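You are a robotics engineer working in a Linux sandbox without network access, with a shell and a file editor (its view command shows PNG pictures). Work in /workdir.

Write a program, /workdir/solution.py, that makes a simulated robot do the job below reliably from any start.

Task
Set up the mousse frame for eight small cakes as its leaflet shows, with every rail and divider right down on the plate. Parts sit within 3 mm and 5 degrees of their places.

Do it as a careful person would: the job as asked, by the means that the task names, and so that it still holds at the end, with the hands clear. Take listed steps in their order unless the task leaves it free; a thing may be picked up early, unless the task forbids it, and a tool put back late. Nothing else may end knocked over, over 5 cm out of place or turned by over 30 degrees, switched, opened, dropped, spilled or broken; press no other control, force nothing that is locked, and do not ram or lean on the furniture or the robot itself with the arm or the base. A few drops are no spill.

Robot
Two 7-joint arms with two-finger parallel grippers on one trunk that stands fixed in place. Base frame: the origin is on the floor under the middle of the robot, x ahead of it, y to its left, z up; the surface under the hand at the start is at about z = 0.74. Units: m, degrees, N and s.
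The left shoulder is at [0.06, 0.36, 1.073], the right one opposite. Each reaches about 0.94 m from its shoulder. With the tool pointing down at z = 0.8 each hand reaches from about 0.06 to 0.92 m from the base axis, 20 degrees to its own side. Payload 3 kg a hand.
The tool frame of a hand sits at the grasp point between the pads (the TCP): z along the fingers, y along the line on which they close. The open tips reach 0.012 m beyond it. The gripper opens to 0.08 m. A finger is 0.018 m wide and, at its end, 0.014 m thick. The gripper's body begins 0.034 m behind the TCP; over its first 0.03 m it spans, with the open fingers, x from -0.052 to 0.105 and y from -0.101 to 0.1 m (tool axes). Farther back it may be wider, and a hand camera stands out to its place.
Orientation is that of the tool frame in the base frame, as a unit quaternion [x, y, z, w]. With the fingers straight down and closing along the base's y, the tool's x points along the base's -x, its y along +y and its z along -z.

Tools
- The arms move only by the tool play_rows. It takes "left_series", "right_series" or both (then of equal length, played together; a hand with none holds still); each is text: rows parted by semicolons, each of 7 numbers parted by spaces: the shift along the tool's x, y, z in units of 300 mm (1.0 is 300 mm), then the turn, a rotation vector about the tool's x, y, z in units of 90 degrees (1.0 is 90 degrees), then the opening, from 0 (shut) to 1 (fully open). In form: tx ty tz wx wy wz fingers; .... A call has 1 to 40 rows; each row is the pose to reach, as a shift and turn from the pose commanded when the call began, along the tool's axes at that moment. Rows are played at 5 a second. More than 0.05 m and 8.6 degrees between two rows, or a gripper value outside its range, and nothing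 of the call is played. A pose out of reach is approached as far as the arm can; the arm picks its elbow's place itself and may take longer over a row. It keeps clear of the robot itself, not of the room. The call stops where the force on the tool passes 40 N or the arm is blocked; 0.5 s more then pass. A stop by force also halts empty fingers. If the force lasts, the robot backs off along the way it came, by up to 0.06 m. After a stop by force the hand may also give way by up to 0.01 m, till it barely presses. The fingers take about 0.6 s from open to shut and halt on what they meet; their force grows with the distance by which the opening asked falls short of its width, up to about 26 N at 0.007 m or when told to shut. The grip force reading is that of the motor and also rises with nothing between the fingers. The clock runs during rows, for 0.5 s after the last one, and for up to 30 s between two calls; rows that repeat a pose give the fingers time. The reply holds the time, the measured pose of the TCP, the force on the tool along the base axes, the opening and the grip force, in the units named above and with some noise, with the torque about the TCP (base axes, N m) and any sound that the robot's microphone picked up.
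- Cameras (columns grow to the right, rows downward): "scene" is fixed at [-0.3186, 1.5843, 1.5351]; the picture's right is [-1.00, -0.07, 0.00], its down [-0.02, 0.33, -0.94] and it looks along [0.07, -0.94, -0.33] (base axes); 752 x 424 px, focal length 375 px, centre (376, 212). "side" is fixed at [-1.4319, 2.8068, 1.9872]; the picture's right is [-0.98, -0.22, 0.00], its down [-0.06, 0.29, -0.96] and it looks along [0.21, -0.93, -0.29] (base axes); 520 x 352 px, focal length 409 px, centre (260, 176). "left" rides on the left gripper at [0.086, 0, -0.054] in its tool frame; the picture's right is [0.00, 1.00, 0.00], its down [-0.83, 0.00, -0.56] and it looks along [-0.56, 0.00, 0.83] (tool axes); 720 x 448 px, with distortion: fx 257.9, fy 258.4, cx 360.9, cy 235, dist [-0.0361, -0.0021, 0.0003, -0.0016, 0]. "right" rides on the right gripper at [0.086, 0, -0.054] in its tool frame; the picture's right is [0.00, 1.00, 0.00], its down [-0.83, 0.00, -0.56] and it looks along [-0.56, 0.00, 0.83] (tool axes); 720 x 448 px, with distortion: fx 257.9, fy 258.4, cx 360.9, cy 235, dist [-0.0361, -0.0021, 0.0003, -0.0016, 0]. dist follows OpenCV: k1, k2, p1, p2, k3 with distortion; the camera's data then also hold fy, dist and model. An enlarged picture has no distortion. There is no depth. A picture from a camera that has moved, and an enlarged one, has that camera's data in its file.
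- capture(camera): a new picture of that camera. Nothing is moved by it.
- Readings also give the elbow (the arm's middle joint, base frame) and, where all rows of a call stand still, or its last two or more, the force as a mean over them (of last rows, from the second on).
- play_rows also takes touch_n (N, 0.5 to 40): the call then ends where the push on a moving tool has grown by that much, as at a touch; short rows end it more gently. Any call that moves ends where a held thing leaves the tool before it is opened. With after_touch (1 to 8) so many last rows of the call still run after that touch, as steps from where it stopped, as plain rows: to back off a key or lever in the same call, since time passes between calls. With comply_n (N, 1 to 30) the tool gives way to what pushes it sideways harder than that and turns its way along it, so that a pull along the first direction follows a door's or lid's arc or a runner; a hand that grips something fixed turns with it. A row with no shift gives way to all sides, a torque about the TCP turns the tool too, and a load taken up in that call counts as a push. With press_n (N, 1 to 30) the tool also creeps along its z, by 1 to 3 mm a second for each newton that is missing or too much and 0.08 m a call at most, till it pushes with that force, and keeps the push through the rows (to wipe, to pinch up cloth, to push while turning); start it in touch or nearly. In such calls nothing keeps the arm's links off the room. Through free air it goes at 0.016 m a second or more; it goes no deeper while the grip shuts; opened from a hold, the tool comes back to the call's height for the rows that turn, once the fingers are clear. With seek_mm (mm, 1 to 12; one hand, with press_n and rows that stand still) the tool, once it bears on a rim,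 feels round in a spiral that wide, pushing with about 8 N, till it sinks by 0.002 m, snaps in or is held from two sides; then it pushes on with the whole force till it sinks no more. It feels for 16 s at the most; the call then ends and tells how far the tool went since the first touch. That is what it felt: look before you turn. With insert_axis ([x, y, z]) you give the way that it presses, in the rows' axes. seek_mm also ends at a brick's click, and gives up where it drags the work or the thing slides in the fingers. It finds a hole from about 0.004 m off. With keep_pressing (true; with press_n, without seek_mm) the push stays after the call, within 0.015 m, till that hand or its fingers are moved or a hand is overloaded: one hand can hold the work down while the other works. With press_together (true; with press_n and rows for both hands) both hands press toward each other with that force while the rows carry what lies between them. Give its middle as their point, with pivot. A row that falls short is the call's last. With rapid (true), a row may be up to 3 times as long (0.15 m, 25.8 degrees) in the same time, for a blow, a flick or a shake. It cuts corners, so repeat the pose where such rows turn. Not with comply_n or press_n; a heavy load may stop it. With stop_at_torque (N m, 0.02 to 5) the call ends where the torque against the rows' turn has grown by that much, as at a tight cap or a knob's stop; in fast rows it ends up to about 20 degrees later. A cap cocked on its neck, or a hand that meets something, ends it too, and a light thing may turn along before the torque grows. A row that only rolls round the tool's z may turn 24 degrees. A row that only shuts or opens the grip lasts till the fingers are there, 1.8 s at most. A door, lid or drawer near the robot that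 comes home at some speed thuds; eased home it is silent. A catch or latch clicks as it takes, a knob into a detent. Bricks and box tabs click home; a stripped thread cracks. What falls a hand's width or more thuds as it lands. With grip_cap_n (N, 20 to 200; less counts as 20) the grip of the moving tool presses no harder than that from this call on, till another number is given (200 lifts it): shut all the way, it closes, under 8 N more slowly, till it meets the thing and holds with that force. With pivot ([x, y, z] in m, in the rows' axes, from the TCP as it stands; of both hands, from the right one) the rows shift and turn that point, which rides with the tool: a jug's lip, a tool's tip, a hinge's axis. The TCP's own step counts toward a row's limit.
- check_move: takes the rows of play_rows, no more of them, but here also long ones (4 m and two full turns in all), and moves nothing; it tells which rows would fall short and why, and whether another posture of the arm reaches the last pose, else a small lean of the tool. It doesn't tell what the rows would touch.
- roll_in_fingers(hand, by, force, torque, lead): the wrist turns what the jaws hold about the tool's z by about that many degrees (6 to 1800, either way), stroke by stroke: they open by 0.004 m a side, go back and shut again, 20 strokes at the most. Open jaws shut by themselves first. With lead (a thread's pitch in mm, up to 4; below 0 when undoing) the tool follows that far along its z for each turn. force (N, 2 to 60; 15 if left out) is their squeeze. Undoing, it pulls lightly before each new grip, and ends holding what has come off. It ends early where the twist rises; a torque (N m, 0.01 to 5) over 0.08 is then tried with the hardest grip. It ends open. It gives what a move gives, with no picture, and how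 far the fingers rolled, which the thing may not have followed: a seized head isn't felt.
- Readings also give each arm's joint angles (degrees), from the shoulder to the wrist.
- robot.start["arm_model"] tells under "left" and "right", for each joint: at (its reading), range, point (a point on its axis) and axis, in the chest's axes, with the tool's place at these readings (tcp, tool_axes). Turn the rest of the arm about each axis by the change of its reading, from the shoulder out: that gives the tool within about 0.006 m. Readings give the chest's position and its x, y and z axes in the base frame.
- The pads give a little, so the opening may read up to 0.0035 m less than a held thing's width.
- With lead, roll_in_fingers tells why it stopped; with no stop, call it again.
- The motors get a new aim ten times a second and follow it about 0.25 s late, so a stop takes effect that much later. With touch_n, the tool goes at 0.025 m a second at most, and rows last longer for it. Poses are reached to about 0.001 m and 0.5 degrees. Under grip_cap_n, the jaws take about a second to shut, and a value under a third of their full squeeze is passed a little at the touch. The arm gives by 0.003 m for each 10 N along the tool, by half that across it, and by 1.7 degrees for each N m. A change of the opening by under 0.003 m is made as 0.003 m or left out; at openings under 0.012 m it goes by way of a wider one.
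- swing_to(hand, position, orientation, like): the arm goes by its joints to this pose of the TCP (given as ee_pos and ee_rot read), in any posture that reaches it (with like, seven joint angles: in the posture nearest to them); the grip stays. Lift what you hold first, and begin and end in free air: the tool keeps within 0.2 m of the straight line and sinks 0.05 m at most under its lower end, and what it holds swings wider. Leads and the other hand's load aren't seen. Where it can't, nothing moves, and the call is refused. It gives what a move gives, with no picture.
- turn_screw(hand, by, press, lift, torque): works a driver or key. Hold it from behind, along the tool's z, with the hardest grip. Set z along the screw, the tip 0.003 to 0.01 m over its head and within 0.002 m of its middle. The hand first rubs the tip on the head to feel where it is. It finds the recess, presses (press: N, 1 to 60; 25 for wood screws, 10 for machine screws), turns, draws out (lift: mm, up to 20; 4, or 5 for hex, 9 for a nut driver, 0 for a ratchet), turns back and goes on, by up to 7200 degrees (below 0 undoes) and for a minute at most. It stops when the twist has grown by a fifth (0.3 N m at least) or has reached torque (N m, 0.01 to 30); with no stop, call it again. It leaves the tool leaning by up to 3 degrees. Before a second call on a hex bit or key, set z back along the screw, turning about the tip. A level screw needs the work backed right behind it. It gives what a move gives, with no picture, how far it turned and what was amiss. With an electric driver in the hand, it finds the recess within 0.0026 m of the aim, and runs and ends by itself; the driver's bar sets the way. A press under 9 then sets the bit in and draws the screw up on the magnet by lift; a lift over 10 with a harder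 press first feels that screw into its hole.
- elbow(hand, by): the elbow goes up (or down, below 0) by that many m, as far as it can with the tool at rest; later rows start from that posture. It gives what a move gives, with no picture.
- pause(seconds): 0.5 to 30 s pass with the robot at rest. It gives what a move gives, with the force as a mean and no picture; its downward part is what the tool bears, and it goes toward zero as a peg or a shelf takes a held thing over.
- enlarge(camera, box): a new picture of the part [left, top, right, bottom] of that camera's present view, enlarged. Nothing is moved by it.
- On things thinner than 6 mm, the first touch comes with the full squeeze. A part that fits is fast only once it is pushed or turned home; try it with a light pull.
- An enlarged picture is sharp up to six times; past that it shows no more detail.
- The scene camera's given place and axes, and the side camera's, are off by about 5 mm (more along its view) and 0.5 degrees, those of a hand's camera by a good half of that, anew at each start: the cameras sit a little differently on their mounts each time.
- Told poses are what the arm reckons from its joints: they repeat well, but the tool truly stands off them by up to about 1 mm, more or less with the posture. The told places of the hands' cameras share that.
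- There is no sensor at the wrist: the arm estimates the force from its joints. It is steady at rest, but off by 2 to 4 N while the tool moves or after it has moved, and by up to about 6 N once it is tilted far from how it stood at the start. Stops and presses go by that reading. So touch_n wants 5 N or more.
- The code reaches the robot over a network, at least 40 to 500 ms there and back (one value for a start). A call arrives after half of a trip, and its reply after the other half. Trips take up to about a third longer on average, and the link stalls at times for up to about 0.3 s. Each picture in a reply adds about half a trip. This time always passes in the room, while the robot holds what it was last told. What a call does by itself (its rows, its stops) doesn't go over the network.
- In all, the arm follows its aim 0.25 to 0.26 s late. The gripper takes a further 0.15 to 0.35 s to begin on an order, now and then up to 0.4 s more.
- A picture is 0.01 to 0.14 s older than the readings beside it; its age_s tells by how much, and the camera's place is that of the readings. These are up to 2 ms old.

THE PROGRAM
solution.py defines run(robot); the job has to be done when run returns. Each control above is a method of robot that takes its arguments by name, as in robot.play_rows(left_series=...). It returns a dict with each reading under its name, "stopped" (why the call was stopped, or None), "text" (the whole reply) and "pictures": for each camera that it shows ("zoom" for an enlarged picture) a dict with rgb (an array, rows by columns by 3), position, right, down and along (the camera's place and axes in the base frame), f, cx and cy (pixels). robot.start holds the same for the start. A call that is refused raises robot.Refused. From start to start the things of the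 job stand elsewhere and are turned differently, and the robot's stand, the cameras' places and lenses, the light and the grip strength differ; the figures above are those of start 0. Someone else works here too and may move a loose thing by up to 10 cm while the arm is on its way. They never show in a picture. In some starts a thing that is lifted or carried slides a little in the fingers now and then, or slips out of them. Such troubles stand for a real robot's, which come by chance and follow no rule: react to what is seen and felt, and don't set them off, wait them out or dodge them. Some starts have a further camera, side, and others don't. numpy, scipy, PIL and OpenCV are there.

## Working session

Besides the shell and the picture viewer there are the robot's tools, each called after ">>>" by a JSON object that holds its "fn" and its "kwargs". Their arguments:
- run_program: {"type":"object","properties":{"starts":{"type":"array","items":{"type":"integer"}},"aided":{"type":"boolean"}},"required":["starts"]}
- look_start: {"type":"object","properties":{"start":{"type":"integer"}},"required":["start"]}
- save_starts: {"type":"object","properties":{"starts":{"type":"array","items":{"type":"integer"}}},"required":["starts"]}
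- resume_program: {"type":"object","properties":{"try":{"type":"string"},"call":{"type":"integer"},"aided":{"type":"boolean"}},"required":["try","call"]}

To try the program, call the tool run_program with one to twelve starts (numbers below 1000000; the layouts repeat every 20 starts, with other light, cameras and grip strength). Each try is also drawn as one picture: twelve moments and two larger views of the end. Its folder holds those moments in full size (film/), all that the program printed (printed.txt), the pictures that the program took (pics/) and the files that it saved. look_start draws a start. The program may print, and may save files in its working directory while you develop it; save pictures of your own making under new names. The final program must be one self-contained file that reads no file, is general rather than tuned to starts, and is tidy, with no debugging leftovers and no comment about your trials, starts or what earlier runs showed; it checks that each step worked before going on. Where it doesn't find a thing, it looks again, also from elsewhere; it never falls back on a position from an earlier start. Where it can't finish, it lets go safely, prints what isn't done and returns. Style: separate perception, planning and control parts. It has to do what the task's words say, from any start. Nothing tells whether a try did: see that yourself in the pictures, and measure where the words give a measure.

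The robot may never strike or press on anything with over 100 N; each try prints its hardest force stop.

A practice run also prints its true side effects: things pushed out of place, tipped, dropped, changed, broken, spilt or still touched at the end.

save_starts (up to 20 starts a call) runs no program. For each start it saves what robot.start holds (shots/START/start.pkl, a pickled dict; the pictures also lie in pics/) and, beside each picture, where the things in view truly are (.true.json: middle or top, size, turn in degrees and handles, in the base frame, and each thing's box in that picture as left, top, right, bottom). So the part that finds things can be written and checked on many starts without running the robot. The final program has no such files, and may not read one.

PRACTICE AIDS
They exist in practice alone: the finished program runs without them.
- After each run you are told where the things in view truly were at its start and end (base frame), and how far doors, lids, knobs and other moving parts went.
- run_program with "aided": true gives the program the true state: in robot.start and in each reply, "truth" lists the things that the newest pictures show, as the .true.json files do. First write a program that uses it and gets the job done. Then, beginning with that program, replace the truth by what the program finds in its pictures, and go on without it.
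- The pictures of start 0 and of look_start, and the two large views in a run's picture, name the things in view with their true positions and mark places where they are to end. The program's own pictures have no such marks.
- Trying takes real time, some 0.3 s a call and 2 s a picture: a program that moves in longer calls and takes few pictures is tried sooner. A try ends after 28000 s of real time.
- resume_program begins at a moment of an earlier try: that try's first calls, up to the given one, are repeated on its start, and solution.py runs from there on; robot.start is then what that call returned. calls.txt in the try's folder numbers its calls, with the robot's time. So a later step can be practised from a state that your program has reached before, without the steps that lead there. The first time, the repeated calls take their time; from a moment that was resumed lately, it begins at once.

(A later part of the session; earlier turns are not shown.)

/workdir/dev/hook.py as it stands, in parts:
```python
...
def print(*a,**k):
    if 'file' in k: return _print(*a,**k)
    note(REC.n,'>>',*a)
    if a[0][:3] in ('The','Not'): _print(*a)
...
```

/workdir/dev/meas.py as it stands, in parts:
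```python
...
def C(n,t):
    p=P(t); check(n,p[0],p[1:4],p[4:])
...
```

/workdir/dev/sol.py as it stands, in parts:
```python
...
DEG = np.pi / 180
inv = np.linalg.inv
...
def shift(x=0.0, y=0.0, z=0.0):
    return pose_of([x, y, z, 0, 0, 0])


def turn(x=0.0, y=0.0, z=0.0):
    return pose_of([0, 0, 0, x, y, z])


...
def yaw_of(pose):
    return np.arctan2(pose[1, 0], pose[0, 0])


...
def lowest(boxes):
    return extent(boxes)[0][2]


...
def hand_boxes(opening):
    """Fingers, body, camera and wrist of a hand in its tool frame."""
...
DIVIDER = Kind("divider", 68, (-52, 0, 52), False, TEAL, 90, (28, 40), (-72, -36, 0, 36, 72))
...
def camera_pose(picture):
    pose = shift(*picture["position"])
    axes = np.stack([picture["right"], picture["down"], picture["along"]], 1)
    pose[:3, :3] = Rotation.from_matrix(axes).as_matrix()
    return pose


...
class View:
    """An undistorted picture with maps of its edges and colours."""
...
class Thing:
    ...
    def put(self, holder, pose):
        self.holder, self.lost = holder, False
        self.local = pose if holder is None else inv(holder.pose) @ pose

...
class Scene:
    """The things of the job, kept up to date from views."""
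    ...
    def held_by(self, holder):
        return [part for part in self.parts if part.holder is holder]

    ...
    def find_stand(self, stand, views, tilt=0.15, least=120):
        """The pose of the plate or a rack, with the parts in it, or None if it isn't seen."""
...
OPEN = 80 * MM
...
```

>>> {"fn": "run_program", "kwargs": {"starts": [300,301,302,303,304,305,306,307,308,309]}}

```text
start 300: the program ran to its end; ended at 284 s after 218 calls; force stops 0; side effects: none; picture: runs/028_start300/film.png
truly, at the start (base frame, m): mousse frame plate middle [0.575, 0.051, 0.754], turned -155.0 degrees; long silver rail middle [0.535, 0.354, 0.766], turned -9.0 degrees; long silver rail middle [0.529, 0.319, 0.766], turned -9.0 degrees; long silver rail middle [0.524, 0.283, 0.766], turned -9.0 degrees; teal divider middle [0.638, -0.156, 0.766], turned 16.0 degrees; teal divider middle [0.648, -0.191, 0.766], turned 16.0 degrees; teal divider middle [0.658, -0.225, 0.766], turned 16.0 degrees; teal divider middle [0.668, -0.26, 0.766], turned 16.0 degrees; teal divider middle [0.678, -0.294, 0.766], turned 16.0 degrees; frame leaflet middle [0.86, 0.136, 0.873], turned -85.0 degrees; short drying rack middle [0.658, -0.225, 0.749], turned -74.0 degrees; long drying rack middle [0.529, 0.319, 0.749], turned -99.0 degrees; blue bridge bar middle [0.575, -0.48, 0.744], turned -90.0 degrees; red knob middle [0.64, -0.5, 0.754], turned 90.0 degrees; strainer disc middle [0.46, -0.5, 0.752], turned -90.0 degrees
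truly, at the end (base frame, m): mousse frame plate middle [0.576, 0.113, 0.754], turned -155.0 degrees; long silver rail middle [0.554, 0.16, 0.769], turned 25.0 degrees; long silver rail middle [0.598, 0.066, 0.769], turned 25.0 degrees; long silver rail middle [0.576, 0.113, 0.769], turned 25.0 degrees; teal divider middle [0.576, 0.113, 0.769], turned 115.0 degrees; teal divider middle [0.62, 0.133, 0.769], turned 115.0 degrees; teal divider middle [0.533, 0.093, 0.769], turned 115.0 degrees; teal divider middle [0.664, 0.153, 0.769], turned 115.0 degrees; teal divider middle [0.489, 0.073, 0.769], turned 115.0 degrees; strainer disc middle [0.46, -0.5, 0.752], turned -90.0 degrees; long drying rack middle [0.529, 0.319, 0.749], turned -99.0 degrees; blue bridge bar middle [0.575, -0.48, 0.744], turned -90.0 degrees; red knob middle [0.64, -0.5, 0.754], turned 90.0 degrees; glaze depositor middle [0.505, -0.69, 0.842], turned -90.0 degrees; short drying rack middle [0.658, -0.225, 0.749], turned -74.0 degrees
The frame is set up.

start 301: the program ran to its end; ended at 297 s after 215 calls; force stops 0; side effects: none; picture: runs/028_start301/film.png
truly, at the start (base frame, m): mousse frame plate middle [0.435, 0.083, 0.754], turned 5.0 degrees; long silver rail middle [0.368, 0.322, 0.766], turned 25.0 degrees; long silver rail middle [0.383, 0.29, 0.766], turned 25.0 degrees; long silver rail middle [0.399, 0.257, 0.766], turned 25.0 degrees; teal divider middle [0.508, -0.074, 0.766], turned 36.0 degrees; teal divider middle [0.53, -0.103, 0.766], turned 36.0 degrees; teal divider middle [0.551, -0.132, 0.766], turned 36.0 degrees; teal divider middle [0.572, -0.161, 0.766], turned 36.0 degrees; teal divider middle [0.594, -0.19, 0.766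], turned 36.0 degrees; short drying rack middle [0.551, -0.132, 0.749], turned -54.0 degrees; frame leaflet middle [0.793, 0.077, 0.873], turned -95.0 degrees; red knob middle [0.54, -0.45, 0.754], turned 90.0 degrees; blue bridge bar middle [0.475, -0.43, 0.744], turned -90.0 degrees; long drying rack middle [0.383, 0.29, 0.749], turned -65.0 degrees; strainer disc middle [0.36, -0.45, 0.752], turned -90.0 degrees
truly, at the end (base frame, m): mousse frame plate middle [0.435, 0.083, 0.754], turned 5.0 degrees; long silver rail middle [0.431, 0.135, 0.769], turned 5.0 degrees; long silver rail middle [0.439, 0.031, 0.769], turned 5.0 degrees; long silver rail middle [0.435, 0.083, 0.769], turned 5.0 degrees; teal divider middle [0.435, 0.083, 0.769], turned 95.0 degrees; teal divider middle [0.387, 0.079, 0.769], turned 95.0 degrees; teal divider middle [0.482, 0.087, 0.769], turned 95.0 degrees; teal divider middle [0.339, 0.075, 0.769], turned 94.0 degrees; teal divider middle [0.531, 0.091, 0.769], turned 95.0 degrees; blue bridge bar middle [0.475, -0.43, 0.744], turned -90.0 degrees; red knob middle [0.54, -0.45, 0.754], turned 90.0 degrees; strainer disc middle [0.36, -0.45, 0.752], turned -90.0 degrees; long drying rack middle [0.383, 0.29, 0.749], turned -65.0 degrees; glaze depositor middle [0.405, -0.64, 0.842], turned -90.0 degrees; short drying rack middle [0.551, -0.132, 0.749], turned -54.0 degrees
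The frame is set up.

start 302: the program ran to its end; ended at 310 s after 212 calls; force stops 0; side effects: none; picture: runs/028_start302/film.png
truly, at the start (base frame, m): mousse frame plate middle [0.465, 0.078, 0.754], turned -27.0 degrees; long silver rail middle [0.525, 0.373, 0.766], turned -21.0 degrees; long silver rail middle [0.512, 0.34, 0.766], turned -21.0 degrees; long silver rail middle [0.5, 0.306, 0.766], turned -21.0 degrees; teal divider middle [0.411, -0.097, 0.766], turned 1.0 degrees; teal divider middle [0.412, -0.133, 0.766], turned 1.0 degrees; teal divider middle [0.413, -0.169, 0.766], turned 1.0 degrees; teal divider middle [0.414, -0.205, 0.766], turned 1.0 degrees; teal divider middle [0.415, -0.241, 0.766], turned 1.0 degrees; long drying rack middle [0.512, 0.34, 0.749], turned -111.0 degrees; red knob middle [0.54, -0.5, 0.754], turned 90.0 degrees; blue bridge bar middle [0.475, -0.48, 0.744], turned -90.0 degrees; short drying rack middle [0.413, -0.169, 0.749], turned -89.0 degrees; frame leaflet middle [0.776, -0.016, 0.873], turned -83.0 degrees; strainer disc middle [0.36, -0.5, 0.752], turned -90.0 degrees
truly, at the end (base frame, m): mousse frame plate middle [0.465, 0.078, 0.754], turned -27.0 degrees; long silver rail middle [0.489, 0.124, 0.769], turned -27.0 degrees; long silver rail middle [0.441, 0.031, 0.769], turned -27.0 degrees; long silver rail middle [0.465, 0.077, 0.769], turned -27.0 degrees; teal divider middle [0.465, 0.077, 0.769], turned 63.0 degrees; teal divider middle [0.422, 0.099, 0.769], turned 63.0 degrees; teal divider middle [0.508, 0.056, 0.769], turned 63.0 degrees; teal divider middle [0.379, 0.121, 0.769], turned 63.0 degrees; teal divider middle [0.551, 0.034, 0.769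], turned 63.0 degrees; long drying rack middle [0.512, 0.34, 0.749], turned -111.0 degrees; blue bridge bar middle [0.475, -0.48, 0.744], turned -90.0 degrees; red knob middle [0.54, -0.5, 0.754], turned 90.0 degrees; strainer disc middle [0.36, -0.5, 0.752], turned -90.0 degrees; glaze depositor middle [0.405, -0.69, 0.842], turned -90.0 degrees; short drying rack middle [0.413, -0.168, 0.749], turned -89.0 degrees
The frame is set up.

start 303: the program ran to its end; ended at 300 s after 218 calls; force stops 0; side effects: none; picture: runs/028_start303/film.png
truly, at the start (base frame, m): mousse frame plate middle [0.496, 0.049, 0.754], turned -172.0 degrees; long silver rail middle [0.466, 0.274, 0.766], turned 5.0 degrees; long silver rail middle [0.469, 0.238, 0.766], turned 5.0 degrees; long silver rail middle [0.473, 0.203, 0.766], turned 5.0 degrees; teal divider middle [0.512, -0.113, 0.766], turned 26.0 degrees; teal divider middle [0.528, -0.145, 0.766], turned 26.0 degrees; teal divider middle [0.543, -0.177, 0.766], turned 26.0 degrees; teal divider middle [0.559, -0.21, 0.766], turned 26.0 degrees; teal divider middle [0.575, -0.242, 0.766], turned 26.0 degrees; short drying rack middle [0.543, -0.177, 0.749], turned -64.0 degrees; long drying rack middle [0.469, 0.238, 0.749], turned -85.0 degrees; blue bridge bar middle [0.525, -0.48, 0.744], turned -90.0 degrees; red knob middle [0.59, -0.5, 0.754], turned 90.0 degrees; strainer disc middle [0.41, -0.5, 0.752], turned -90.0 degrees; frame leaflet middle [0.789, 0.115, 0.873], turned -92.0 degrees; glaze depositor middle [0.455, -0.69, 0.842], turned -90.0 degrees
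truly, at the end (base frame, m): mousse frame plate middle [0.496, 0.049, 0.754], turned -172.0 degrees; long silver rail middle [0.489, 0.1, 0.769], turned 8.0 degrees; long silver rail middle [0.504, -0.002, 0.769], turned 8.0 degrees; long silver rail middle [0.497, 0.049, 0.769], turned 8.0 degrees; teal divider middle [0.497, 0.049, 0.769], turned 98.0 degrees; teal divider middle [0.449, 0.042, 0.769], turned 98.0 degrees; teal divider middle [0.544, 0.056, 0.769], turned 99.0 degrees; teal divider middle [0.401, 0.035, 0.769], turned 98.0 degrees; teal divider middle [0.591, 0.063, 0.769], turned 98.0 degrees; blue bridge bar middle [0.525, -0.48, 0.744], turned -90.0 degrees; strainer disc middle [0.41, -0.5, 0.752], turned -90.0 degrees; red knob middle [0.59, -0.5, 0.754], turned 90.0 degrees; long drying rack middle [0.469, 0.239, 0.749], turned -85.0 degrees; glaze depositor middle [0.455, -0.69, 0.842], turned -90.0 degrees; short drying rack middle [0.543, -0.177, 0.749], turned -64.0 degrees
The frame is set up.

start 304: the program ran to its end; ended at 307 s after 213 calls; force stops 0; side effects: none; picture: runs/028_start304/film.png
truly, at the start (base frame, m): mousse frame plate middle [0.499, 0.056, 0.754], turned 97.0 degrees; long silver rail middle [0.63, 0.37, 0.766], turned -10.0 degrees; long silver rail middle [0.624, 0.335, 0.766], turned -10.0 degrees; long silver rail middle [0.618, 0.299, 0.766], turned -10.0 degrees; teal divider middle [0.442, -0.138, 0.766], turned 0.0 degrees; teal divider middle [0.442, -0.174, 0.766], turned 0.0 degrees; teal divider middle [0.442, -0.21, 0.766], turned 0.0 degrees; teal divider middle [0.442, -0.246, 0.766], turned 0.0 degrees; teal divider middle [0.442, -0.282, 0.766], turned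 0.0 degrees; short drying rack middle [0.442, -0.21, 0.749], turned -90.0 degrees; long drying rack middle [0.624, 0.335, 0.749], turned -100.0 degrees; frame leaflet middle [0.81, -0.073, 0.873], turned -96.0 degrees; blue bridge bar middle [0.575, -0.48, 0.744], turned -90.0 degrees; strainer disc middle [0.46, -0.5, 0.752], turned -90.0 degrees; red knob middle [0.64, -0.5, 0.754], turned 90.0 degrees
truly, at the end (base frame, m): mousse frame plate middle [0.499, 0.056, 0.754], turned 97.0 degrees; long silver rail middle [0.55, 0.062, 0.769], turned -83.0 degrees; long silver rail middle [0.447, 0.049, 0.769], turned -83.0 degrees; long silver rail middle [0.499, 0.056, 0.769], turned -83.0 degrees; teal divider middle [0.499, 0.055, 0.769], turned 7.0 degrees; teal divider middle [0.493, 0.103, 0.769], turned 7.0 degrees; teal divider middle [0.505, 0.008, 0.769], turned 7.0 degrees; teal divider middle [0.487, 0.151, 0.769], turned 7.0 degrees; teal divider middle [0.51, -0.04, 0.769], turned 7.0 degrees; strainer disc middle [0.46, -0.5, 0.752], turned -90.0 degrees; blue bridge bar middle [0.575, -0.48, 0.744], turned -90.0 degrees; long drying rack middle [0.623, 0.334, 0.749], turned -100.0 degrees; short drying rack middle [0.443, -0.21, 0.749], turned -90.0 degrees; red knob middle [0.64, -0.5, 0.754], turned 90.0 degrees; glaze depositor middle [0.505, -0.69, 0.842], turned -90.0 degrees
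The frame is set up.

start 305: the program ran to its end; ended at 301 s after 227 calls; force stops 0; side effects: none; picture: runs/028_start305/film.png
truly, at the start (base frame, m): mousse frame plate middle [0.536, 0.062, 0.754], turned 93.0 degrees; long silver rail middle [0.416, 0.353, 0.766], turned 17.0 degrees; long silver rail middle [0.426, 0.319, 0.766], turned 17.0 degrees; long silver rail middle [0.437, 0.284, 0.766], turned 17.0 degrees; teal divider middle [0.337, -0.122, 0.766], turned 26.0 degrees; teal divider middle [0.352, -0.154, 0.766], turned 26.0 degrees; teal divider middle [0.368, -0.187, 0.766], turned 26.0 degrees; teal divider middle [0.384, -0.219, 0.766], turned 26.0 degrees; teal divider middle [0.4, -0.251, 0.766], turned 26.0 degrees; short drying rack middle [0.368, -0.187, 0.749], turned -64.0 degrees; frame leaflet middle [0.758, -0.068, 0.873], turned -83.0 degrees; blue bridge bar middle [0.475, -0.48, 0.744], turned -90.0 degrees; red knob middle [0.54, -0.5, 0.754], turned 90.0 degrees; long drying rack middle [0.426, 0.319, 0.749], turned -73.0 degrees; strainer disc middle [0.36, -0.5, 0.752], turned -90.0 degrees
truly, at the end (base frame, m): mousse frame plate middle [0.536, 0.062, 0.754], turned 93.0 degrees; long silver rail middle [0.484, 0.06, 0.769], turned -87.0 degrees; long silver rail middle [0.588, 0.064, 0.769], turned -87.0 degrees; long silver rail middle [0.536, 0.062, 0.769], turned -87.0 degrees; teal divider middle [0.536, 0.062, 0.769], turned 2.0 degrees; teal divider middle [0.534, 0.11, 0.769], turned 2.0 degrees; teal divider middle [0.538, 0.014, 0.769], turned 2.0 degrees; teal divider middle [0.532, 0.158, 0.769], turned 3.0 degrees; teal divider middle [0.54, -0.034, 0.769], turned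 2.0 degrees; long drying rack middle [0.427, 0.319, 0.749], turned -73.0 degrees; blue bridge bar middle [0.475, -0.48, 0.744], turned -90.0 degrees; red knob middle [0.54, -0.5, 0.754], turned 90.0 degrees; strainer disc middle [0.36, -0.5, 0.752], turned -90.0 degrees; short drying rack middle [0.368, -0.187, 0.749], turned -64.0 degrees; glaze depositor middle [0.405, -0.69, 0.842], turned -90.0 degrees
outer rail: the rail slipped out of the fingers
The frame is set up.

start 306: the program ran to its end; ended at 368 s after 238 calls; force stops 0; side effects: none; picture: runs/028_start306/film.png
truly, at the start (base frame, m): mousse frame plate middle [0.436, 0.165, 0.754], turned -27.0 degrees; long silver rail middle [0.413, 0.44, 0.766], turned -29.0 degrees; long silver rail middle [0.395, 0.409, 0.766], turned -29.0 degrees; long silver rail middle [0.377, 0.377, 0.766], turned -29.0 degrees; teal divider middle [0.415, -0.061, 0.766], turned -35.0 degrees; teal divider middle [0.394, -0.09, 0.766], turned -35.0 degrees; teal divider middle [0.374, -0.12, 0.766], turned -35.0 degrees; teal divider middle [0.353, -0.15, 0.766], turned -35.0 degrees; teal divider middle [0.333, -0.179, 0.766], turned -35.0 degrees; frame leaflet middle [0.764, 0.185, 0.873], turned -104.0 degrees; long drying rack middle [0.395, 0.409, 0.749], turned -119.0 degrees; red knob middle [0.54, -0.4, 0.754], turned 90.0 degrees; blue bridge bar middle [0.475, -0.38, 0.744], turned -90.0 degrees; short drying rack middle [0.374, -0.12, 0.749], turned -125.0 degrees
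truly, at the end (base frame, m): mousse frame plate middle [0.436, 0.165, 0.754], turned -27.0 degrees; long silver rail middle [0.459, 0.211, 0.769], turned -27.0 degrees; long silver rail middle [0.412, 0.118, 0.769], turned -27.0 degrees; long silver rail middle [0.436, 0.164, 0.769], turned -27.0 degrees; teal divider middle [0.436, 0.164, 0.769], turned 63.0 degrees; teal divider middle [0.393, 0.186, 0.769], turned 63.0 degrees; teal divider middle [0.479, 0.143, 0.769], turned 63.0 degrees; teal divider middle [0.35, 0.208, 0.769], turned 63.0 degrees; teal divider middle [0.521, 0.121, 0.769], turned 63.0 degrees; red knob middle [0.54, -0.4, 0.754], turned 90.0 degrees; blue bridge bar middle [0.475, -0.38, 0.744], turned -90.0 degrees; long drying rack middle [0.395, 0.408, 0.749], turned -120.0 degrees; glaze depositor middle [0.405, -0.59, 0.842], turned -90.0 degrees; strainer disc middle [0.36, -0.4, 0.752], turned -90.0 degrees; short drying rack middle [0.369, -0.128, 0.749], turned -126.0 degrees; piston rod middle [0.475, -0.77, 0.838], turned -90.0 degrees
The frame is set up.

start 307: the program ran to its end; ended at 276 s after 211 calls; force stops 0; side effects: none; picture: runs/028_start307/film.png
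truly, at the start (base frame, m): mousse frame plate middle [0.504, 0.056, 0.754], turned -24.0 degrees; long silver rail middle [0.606, 0.315, 0.766], turned 6.0 degrees; long silver rail middle [0.61, 0.279, 0.766], turned 6.0 degrees; long silver rail middle [0.614, 0.243, 0.766], turned 6.0 degrees; teal divider middle [0.498, -0.159, 0.766], turned 1.0 degrees; teal divider middle [0.498, -0.195, 0.766], turned 1.0 degrees; teal divider middle [0.499, -0.231, 0.766], turned 1.0 degrees; teal divider middle [0.5, -0.267, 0.766], turned 1.0 degrees; teal divider middle [0.5, -0.303, 0.766], turned 1.0 degrees; short drying rack middle [0.499, -0.231, 0.749], turned -89.0 degrees; blue bridge bar middle [0.575, -0.48, 0.744], turned -90.0 degrees; frame leaflet middle [0.801, -0.02, 0.873], turned -82.0 degrees; red knob middle [0.64, -0.5, 0.754], turned 90.0 degrees; long drying rack middle [0.61, 0.279, 0.749], turned -84.0 degrees; strainer disc middle [0.46, -0.5, 0.752], turned -90.0 degrees
truly, at the end (base frame, m): mousse frame plate middle [0.504, 0.056, 0.754], turned -24.0 degrees; long silver rail middle [0.525, 0.104, 0.769], turned -24.0 degrees; long silver rail middle [0.483, 0.008, 0.769], turned -24.0 degrees; long silver rail middle [0.504, 0.056, 0.769], turned -24.0 degrees; teal divider middle [0.504, 0.056, 0.769], turned 66.0 degrees; teal divider middle [0.461, 0.075, 0.769], turned 66.0 degrees; teal divider middle [0.548, 0.037, 0.769], turned 66.0 degrees; teal divider middle [0.416, 0.094, 0.769], turned 67.0 degrees; teal divider middle [0.592, 0.017, 0.769], turned 66.0 degrees; strainer disc middle [0.46, -0.5, 0.752], turned -90.0 degrees; blue bridge bar middle [0.575, -0.48, 0.744], turned -90.0 degrees; short drying rack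 middle [0.499, -0.231, 0.749], turned -89.0 degrees; red knob middle [0.64, -0.5, 0.754], turned 90.0 degrees; long drying rack middle [0.61, 0.279, 0.749], turned -84.0 degrees; glaze depositor middle [0.505, -0.69, 0.842], turned -90.0 degrees
The frame is set up.

start 308: the program ran to its end; ended at 351 s after 253 calls; force stops 0; side effects: none; picture: runs/028_start308/film.png
truly, at the start (base frame, m): mousse frame plate middle [0.457, 0.145, 0.754], turned 18.0 degrees; long silver rail middle [0.446, 0.423, 0.766], turned -20.0 degrees; long silver rail middle [0.434, 0.389, 0.766], turned -20.0 degrees; long silver rail middle [0.422, 0.355, 0.766], turned -20.0 degrees; teal divider middle [0.527, -0.068, 0.766], turned 31.0 degrees; teal divider middle [0.546, -0.099, 0.766], turned 31.0 degrees; teal divider middle [0.564, -0.13, 0.766], turned 31.0 degrees; teal divider middle [0.583, -0.161, 0.766], turned 31.0 degrees; teal divider middle [0.601, -0.192, 0.766], turned 31.0 degrees; frame leaflet middle [0.734, 0.199, 0.873], turned -87.0 degrees; short drying rack middle [0.564, -0.13, 0.749], turned -59.0 degrees; long drying rack middle [0.434, 0.389, 0.749], turned -110.0 degrees; red knob middle [0.54, -0.45, 0.754], turned 90.0 degrees
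truly, at the end (base frame, m): mousse frame plate middle [0.457, 0.145, 0.754], turned 18.0 degrees; long silver rail middle [0.441, 0.195, 0.769], turned 18.0 degrees; long silver rail middle [0.474, 0.096, 0.769], turned 18.0 degrees; long silver rail middle [0.457, 0.145, 0.769], turned 18.0 degrees; teal divider middle [0.457, 0.145, 0.769], turned 109.0 degrees; teal divider middle [0.411, 0.13, 0.769], turned 108.0 degrees; teal divider middle [0.503, 0.16, 0.769], turned 109.0 degrees; teal divider middle [0.366, 0.115, 0.769], turned -72.0 degrees; teal divider middle [0.548, 0.175, 0.769], turned 108.0 degrees; long drying rack middle [0.434, 0.389, 0.749], turned -110.0 degrees; blue bridge bar middle [0.475, -0.43, 0.744], turned -90.0 degrees; red knob middle [0.54, -0.45, 0.754], turned 90.0 degrees; strainer disc middle [0.36, -0.45, 0.752], turned -90.0 degrees; glaze depositor middle [0.405, -0.64, 0.842], turned -90.0 degrees; frame leaflet middle [0.734, 0.199, 0.873], turned -87.0 degrees; short drying rack middle [0.564, -0.13, 0.749], turned -59.0 degrees
outer divider: the divider slipped out of the fingers
The frame is set up.

start 309: the program ran to its end; ended at 280 s after 214 calls; force stops 0; side effects: none; picture: runs/028_start309/film.png
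truly, at the start (base frame, m): mousse frame plate middle [0.474, 0.097, 0.754], turned -99.0 degrees; long silver rail middle [0.44, 0.419, 0.766], turned 16.0 degrees; long silver rail middle [0.45, 0.384, 0.766], turned 16.0 degrees; long silver rail middle [0.46, 0.35, 0.766], turned 16.0 degrees; teal divider middle [0.445, -0.138, 0.766], turned 9.0 degrees; teal divider middle [0.451, -0.173, 0.766], turned 9.0 degrees; teal divider middle [0.456, -0.209, 0.766], turned 9.0 degrees; teal divider middle [0.461, -0.245, 0.766], turned 9.0 degrees; teal divider middle [0.467, -0.28, 0.766], turned 9.0 degrees; frame leaflet middle [0.789, -0.003, 0.873], turned -98.0 degrees; short drying rack middle [0.456, -0.209, 0.749], turned -81.0 degrees; long drying rack middle [0.45, 0.384, 0.749], turned -74.0 degrees; red knob middle [0.54, -0.45, 0.754], turned 90.0 degrees; blue bridge bar middle [0.475, -0.43, 0.744], turned -90.0 degrees
truly, at the end (base frame, m): mousse frame plate middle [0.474, 0.097, 0.754], turned -99.0 degrees; long silver rail middle [0.422, 0.105, 0.769], turned -99.0 degrees; long silver rail middle [0.525, 0.088, 0.769], turned -99.0 degrees; long silver rail middle [0.473, 0.096, 0.769], turned -99.0 degrees; teal divider middle [0.474, 0.097, 0.769], turned -10.0 degrees; teal divider middle [0.481, 0.144, 0.769], turned -10.0 degrees; teal divider middle [0.466, 0.049, 0.769], turned -9.0 degrees; teal divider middle [0.489, 0.191, 0.769], turned -9.0 degrees; teal divider middle [0.458, 0.002, 0.769], turned -10.0 degrees; long drying rack middle [0.45, 0.384, 0.749], turned -74.0 degrees; blue bridge bar middle [0.475, -0.43, 0.744], turned -90.0 degrees; red knob middle [0.54, -0.45, 0.754], turned 90.0 degrees; strainer disc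 middle [0.36, -0.45, 0.752], turned -90.0 degrees; glaze depositor middle [0.405, -0.64, 0.842], turned -90.0 degrees; short drying rack middle [0.456, -0.209, 0.749], turned -81.0 degrees
The frame is set up.
```

```bash
cd /workdir/dev; cat > meas2.py <<'EOF'
from meas import C
C(300,".576 .113 -155 .554 .16 25 .598 .066 25 .576 .113 25 .576 .113 115 .62 .133 115 .533 .093 115 .664 .153 115 .489 .073 115")
C(301,".435 .083 5 .431 .135 5 .439 .031 5 .435 .083 5 .435 .083 95 .387 .079 95 .482 .087 95 .339 .075 94 .531 .091 95")
C(302,".465 .078 -27 .489 .124 -27 .441 .031 -27 .465 .077 -27 .465 .077 63 .422 .099 63 .508 .056 63 .379 .121 63 .551 .034 63")
C(303,".496 .049 -172 .489 .1 8 .504 -.002 8 .497 .049 8 .497 .049 98 .449 .042 98 .544 .056 99 .401 .035 98 .591 .063 98")
C(304,".499 .056 97 .55 .062 -83 .447 .049 -83 .499 .056 -83 .499 .055 7 .493 .103 7 .505 .008 7 .487 .151 7 .51 -.04 7")
C(305,".536 .062 93 .484 .06 -87 .588 .064 -87 .536 .062 -87 .536 .062 2 .534 .11 2 .538 .014 2 .532 .158 3 .54 -.034 2")
C(306,".436 .165 -27 .459 .211 -27 .412 .118 -27 .436 .164 -27 .436 .164 63 .393 .186 63 .479 .143 63 .35 .208 63 .521 .121 63")
C(307,".504 .056 -24 .525 .104 -24 .483 .008 -24 .504 .056 -24 .504 .056 66 .461 .075 66 .548 .037 66 .416 .094 67 .592 .017 66")
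C(308,".457 .145 18 .441 .195 18 .474 .096 18 .457 .145 18 .457 .145 109 .411 .13 108 .503 .16 109 .366 .115 -72 .548 .175 108")
C(309,".474 .097 -99 .422 .105 -99 .525 .088 -99 .473 .096 -99 .474 .097 -10 .481 .144 -10 .466 .049 -9 .489 .191 -9 .458 .002 -10")
EOF
python3 meas2.py; cd ..; ls runs/028_start300/pics | head -30; echo; ls runs/028_start306/pics | tr '\n' ' '; awk '{printf "%s:%s ", $1, substr($4,1,4)}' runs/028_start306/calls.txt
```

```text
300 worst 1.1 mm, 0 deg
301 worst 0.8 mm, 1 deg
302 worst 1.0 mm, 0 deg
303 worst 1.0 mm, 1 deg
304 worst 1.0 mm, 0 deg
305 worst 1.0 mm, 1 deg
306 worst 1.0 mm, 0 deg
307 worst 1.1 mm, 1 deg
308 worst 1.0 mm, 1 deg
309 worst 1.4 mm, 1 deg
000_left.json
000_left.png
000_right.json
000_right.png
000_scene.json
000_scene.png
000_side.json
000_side.png
003_left.json
003_left.png
006_right.json
006_right.png
010_right.json
010_right.png
015_right.json
015_right.png
018_right.json
018_right.png
022_right.json
022_right.png
025_right.json
025_right.png
032_left.json
032_left.png
036_left.json
036_left.png
039_left.json
039_left.png
043_left.json
043_left.png

000_left.json 000_left.png 000_right.json 000_right.png 000_scene.json 000_scene.png 000_side.json 000_side.png 003_left.json 003_left.png 006_right.json 006_right.png 013_right.json 013_right.png 016_right.json 016_right.png 022_right.json 022_right.png 026_right.json 026_right.png 030_right.json 030_right.png 037_left.json 037_left.png 040_left.json 040_left.png 044_left.json 044_left.png 047_left.json 047_left.png 051_left.json 051_left.png 055_left.json 055_left.png 070_left.json 070_left.png 071_zoom.json 071_zoom.png 078_left.json 078_left.png 079_zoom.json 079_zoom.png 087_left.json 087_left.png 088_zoom.json 088_zoom.png 091_left.json 091_left.png 101_left.json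 101_left.png 102_zoom.json 102_zoom.png 109_left.json 109_left.png 111_zoom.json 111_zoom.png 114_left.json 114_left.png 124_left.json 124_left.png 125_zoom.json 125_zoom.png 132_left.json 132_left.png 133_zoom.json 133_zoom.png 137_right.json 137_right.png 154_right.json 154_right.png 155_zoom.json 155_zoom.png 162_right.json 162_right.png 163_zoom.json 163_zoom.png 169_right.json 169_right.png 180_right.json 180_right.png 181_zoom.json 181_zoom.png 187_right.json 187_right.png 188_zoom.json 188_zoom.png 192_right.json 192_right.png 201_right.json 201_right.png 202_zoom.json 202_zoom.png 208_right.json 208_right.png 209_zoom.json 209_zoom.png 213_right.json 213_right.png 226_right.json 226_right.png 227_zoom.json 227_zoom.png 233_right.json 233_right.png 234_zoom.json 234_zoom.png 240_right.json 240_right.png 251_right.json 251_right.png 252_zoom.json 252_zoom.png 258_right.json 258_right.png 259_zoom.json 259_zoom.png 268_left.json 268_left.png 273_left.json 273_left.png 1:chec 2:play 3:capt 4:chec 5:play 6:capt 7:chec 8:play 9:chec 10:play 11:capt 12:chec 13:play 14:capt 15:chec 16:play 17:swin 18:play 19:capt 20:chec 21:play 22:capt 23:chec 24:play 25:capt 26:chec 27:play 28:swin 29:play 30:capt 31:chec 32:play 33:capt 34:chec 35:play 36:capt 37:chec 38:play 39:capt 40:chec 41:play 42:capt 43:chec 44:play 45:capt 46:chec 47:play 48:play 49:play 50:play 51:play 52:swin 53:chec 54:play 55:chec 56:play 57:capt 58:enla 59:play 60:play 61:play 62:chec 63:play 64:capt 65:enla 66:play 67:play 68:play 69:play 70:play 71:capt 72:enla 73:chec 74:play 75:capt 76:chec 77:play 78:play 79:play 80:play 81:chec 82:play 83:capt 84:enla 85:play 86:play 87:play 88:play 89:play 90:capt 91:enla 92:chec 93:play 94:capt 95:chec 96:play 97:play 98:play 99:play 100:chec 101:play 102:capt 103:enla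 104:play 105:play 106:play 107:play 108:play 109:capt 110:enla 111:chec 112:play 113:capt 114:chec 115:play 116:play 117:play 118:play 119:play 120:swin 121:chec 122:play 123:chec 124:play 125:play 126:chec 127:play 128:capt 129:enla 130:play 131:play 132:play 133:play 134:play 135:capt 136:enla 137:play 138:swin 139:chec 140:play 141:capt 142:chec 143:play 144:play 145:play 146:play 147:play 148:chec 149:play 150:play 151:capt 152:enla 153:play 154:play 155:play 156:play 157:play 158:capt 159:enla 160:chec 161:play 162:capt 163:chec 164:play 165:play 166:play 167:play 168:chec 169:play 170:capt 171:enla 172:play 173:play 174:play 175:play 176:play 177:capt 178:enla 179:chec 180:play 181:capt 182:chec 183:play 184:play 185:play 186:play 187:chec 188:play 189:swin 190:play 191:chec 192:play 193:capt 194:enla 195:play 196:play 197:play 198:play 199:play 200:capt 201:enla 202:play 203:swin 204:chec 205:play 206:capt 207:chec 208:play 209:play 210:play 211:play 212:play 213:chec 214:play 215:play 216:capt 217:enla 218:play 219:play 220:play 221:play 222:play 223:capt 224:enla 225:chec 226:chec 227:chec 228:chec 229:play 230:chec 231:play 232:capt 233:play 234:swin 235:chec 236:play 237:capt 238:play 
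```

View /workdir/runs/028_start300/film.png

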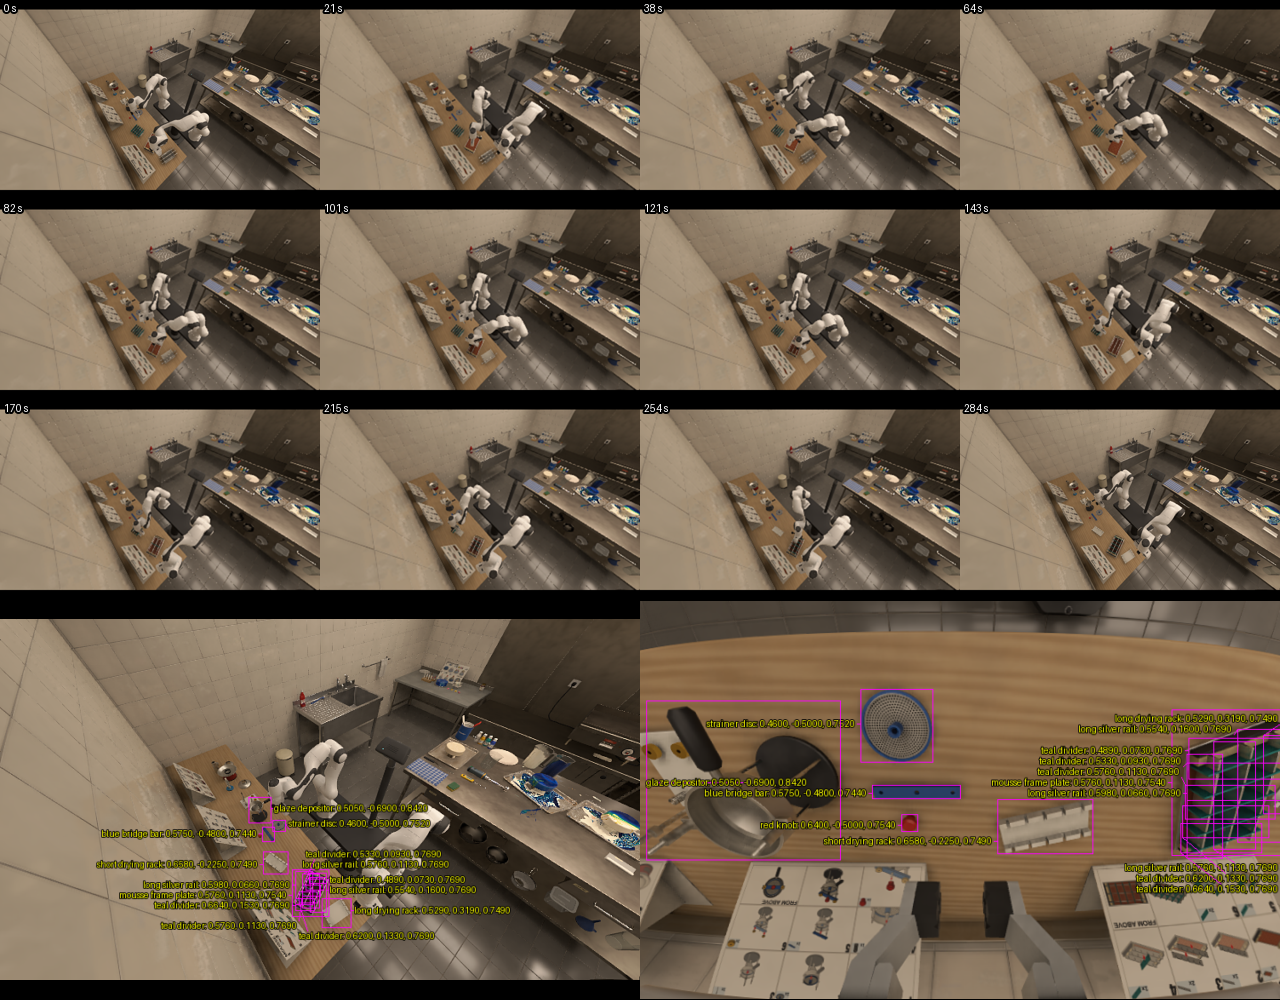

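```bash
cd /workdir/dev; cat > when.py <<'EOF'
import sys,glob,json,cv2,numpy as np
import sol
from sol import *
def load(p):
    d=json.load(open(p[:-4]+'.json')); d['rgb']=cv2.imread(p)[:,:,::-1]; return d
run=sys.argv[1]; what=sys.argv[2]; lo,hi=int(sys.argv[3]),int(sys.argv[4])
class Cam: mount=np.eye(4); correction=np.eye(4)
for p in sorted(glob.glob(f'/workdir/runs/{run}/pics/*.png')):
    n=int(p.split('/')[-1][:3])
    if not(lo<=n<=hi) or not('left' in p or 'right' in p): continue
    d=load(p)
    v=View(d,Cam,[]); sc=Scene()
    stand=sc.plate if what=='plate' else sc.racks[DIVIDER]
    if what!='plate': sc.parts=[]
    pose=sc.find_stand(stand,[v])
    print(p.split('/')[-1], np.round(d['position'],3), None if pose is None else (np.round(pose[:3,3],3), round(yaw_of(pose)/DEG)))
EOF
python3 when.py 028_start300 plate 0 60; echo; python3 when.py 028_start306 rack 130 245
```

```text
000_left.png [0.563 0.204 1.117] (array([0.575, 0.05 , 0.738]), 25)
000_right.png [ 0.502 -0.298  1.13 ] (array([0.577, 0.051, 0.738]), 25)
003_left.png [0.473 0.2   1.129] (array([0.575, 0.049, 0.738]), 25)
006_right.png [ 0.472 -0.201  1.129] (array([0.577, 0.05 , 0.738]), 25)
010_right.png [ 0.549 -0.051  0.977] (array([0.578, 0.05 , 0.739]), 25)
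015_right.png [ 0.541 -0.044  0.923] (array([0.576, 0.053, 0.74 ]), 25)
018_right.png [0.548 0.148 0.977] (array([0.578, 0.05 , 0.739]), 25)
022_right.png [0.506 0.12  0.924] (array([0.577, 0.048, 0.74 ]), -155)
025_right.png [0.434 0.05  0.894] (array([0.578, 0.05 , 0.74 ]), 25)
032_left.png [0.55  0.15  0.978] (array([0.575, 0.05 , 0.738]), 25)
036_left.png [0.542 0.142 0.925] (array([0.574, 0.05 , 0.739]), 25)
039_left.png [ 0.551 -0.049  0.979] (array([0.575, 0.05 , 0.739]), 25)
043_left.png [ 0.506 -0.02   0.926] (array([0.575, 0.05 , 0.739]), -155)
046_left.png [0.435 0.05  0.896] (array([0.575, 0.05 , 0.739]), 25)
050_left.png [0.438 0.295 0.872] (array([0.576, 0.112, 0.738]), 25)

132_left.png [0.382 0.25  0.933] (array([0.794, 0.001, 0.736]), 66)
137_right.png [ 0.344 -0.014  0.881] None
154_right.png [0.395 0.086 0.897] None
162_right.png [0.396 0.086 0.936] None
169_right.png [ 0.322 -0.043  0.883] (array([0.756, 0.068, 0.737]), 96)
180_right.png [0.354 0.108 0.898] None
187_right.png [0.353 0.108 0.936] None
192_right.png [ 0.3   -0.074  0.883] None
201_right.png [0.44  0.063 0.9  ] None
208_right.png [0.439 0.065 0.936] (array([0.798, 0.076, 0.744]), 93)
213_right.png [ 0.277 -0.105  0.882] None
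226_right.png [0.311 0.13  0.9  ] None
233_right.png [0.311 0.13  0.936] None
240_right.png [ 0.256 -0.136  0.882] None
```

```bash
cd /workdir/dev; cat > when2.py <<'EOF'
import sys,glob,json,cv2,numpy as np
from sol import *
def load(p):
    d=json.load(open(p[:-4]+'.json')); d['rgb']=cv2.imread(p)[:,:,::-1]; return d
mount=np.eye(4); mount[:3,:3]=np.array([[0,1,0],[-.83,0,-.56],[-.56,0,.83]]).T; mount[:3,3]=[.086,0,-.054]
for n in ('046','050'):
    d=load(f'/workdir/runs/028_start300/pics/{n}_left.png'); tool=camera_pose(d)@inv(mount)
    print(n,'lowest point of hand',round(lowest(tool@hand_boxes(OPEN)),3),'(plate top 0.769)')
class Cam: mount=np.eye(4); correction=np.eye(4)
sc=Scene(); rack=sc.racks[DIVIDER]; rack.put(None,shift(.374,-.12,.74)@turn(z=-35*DEG))
for n in ('006','137','169','192','213','240'):
    d=load(f'/workdir/runs/028_start306/pics/{n}_right.png'); v=View(d,Cam,[])
    pose=sc.find_stand(rack,[v])
    print(n,None if pose is None else (np.round(pose[:3,3],4), round(yaw_of(pose)/DEG,1)))
    if n!='006': sc.parts.remove(max(sc.held_by(rack),key=lambda p:p.pose[1,3]))
ims=[cv2.imread(f'/workdir/runs/028_start306/pics/{n}_right.png') for n in ('137','169','213','240')]
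cv2.imwrite('a.png',np.vstack([np.hstack(ims[:2]),np.hstack(ims[2:])]))
EOF
python3 when2.py
```

```text
046 lowest point of hand 0.854 (plate top 0.769)
050 lowest point of hand 0.806 (plate top 0.769)
006 (array([ 0.3747, -0.1205,  0.7495]), np.float64(-34.9))
137 (array([ 0.3702, -0.1234,  0.74  ]), np.float64(-35.0))
169 None
192 None
213 None
240 None
```

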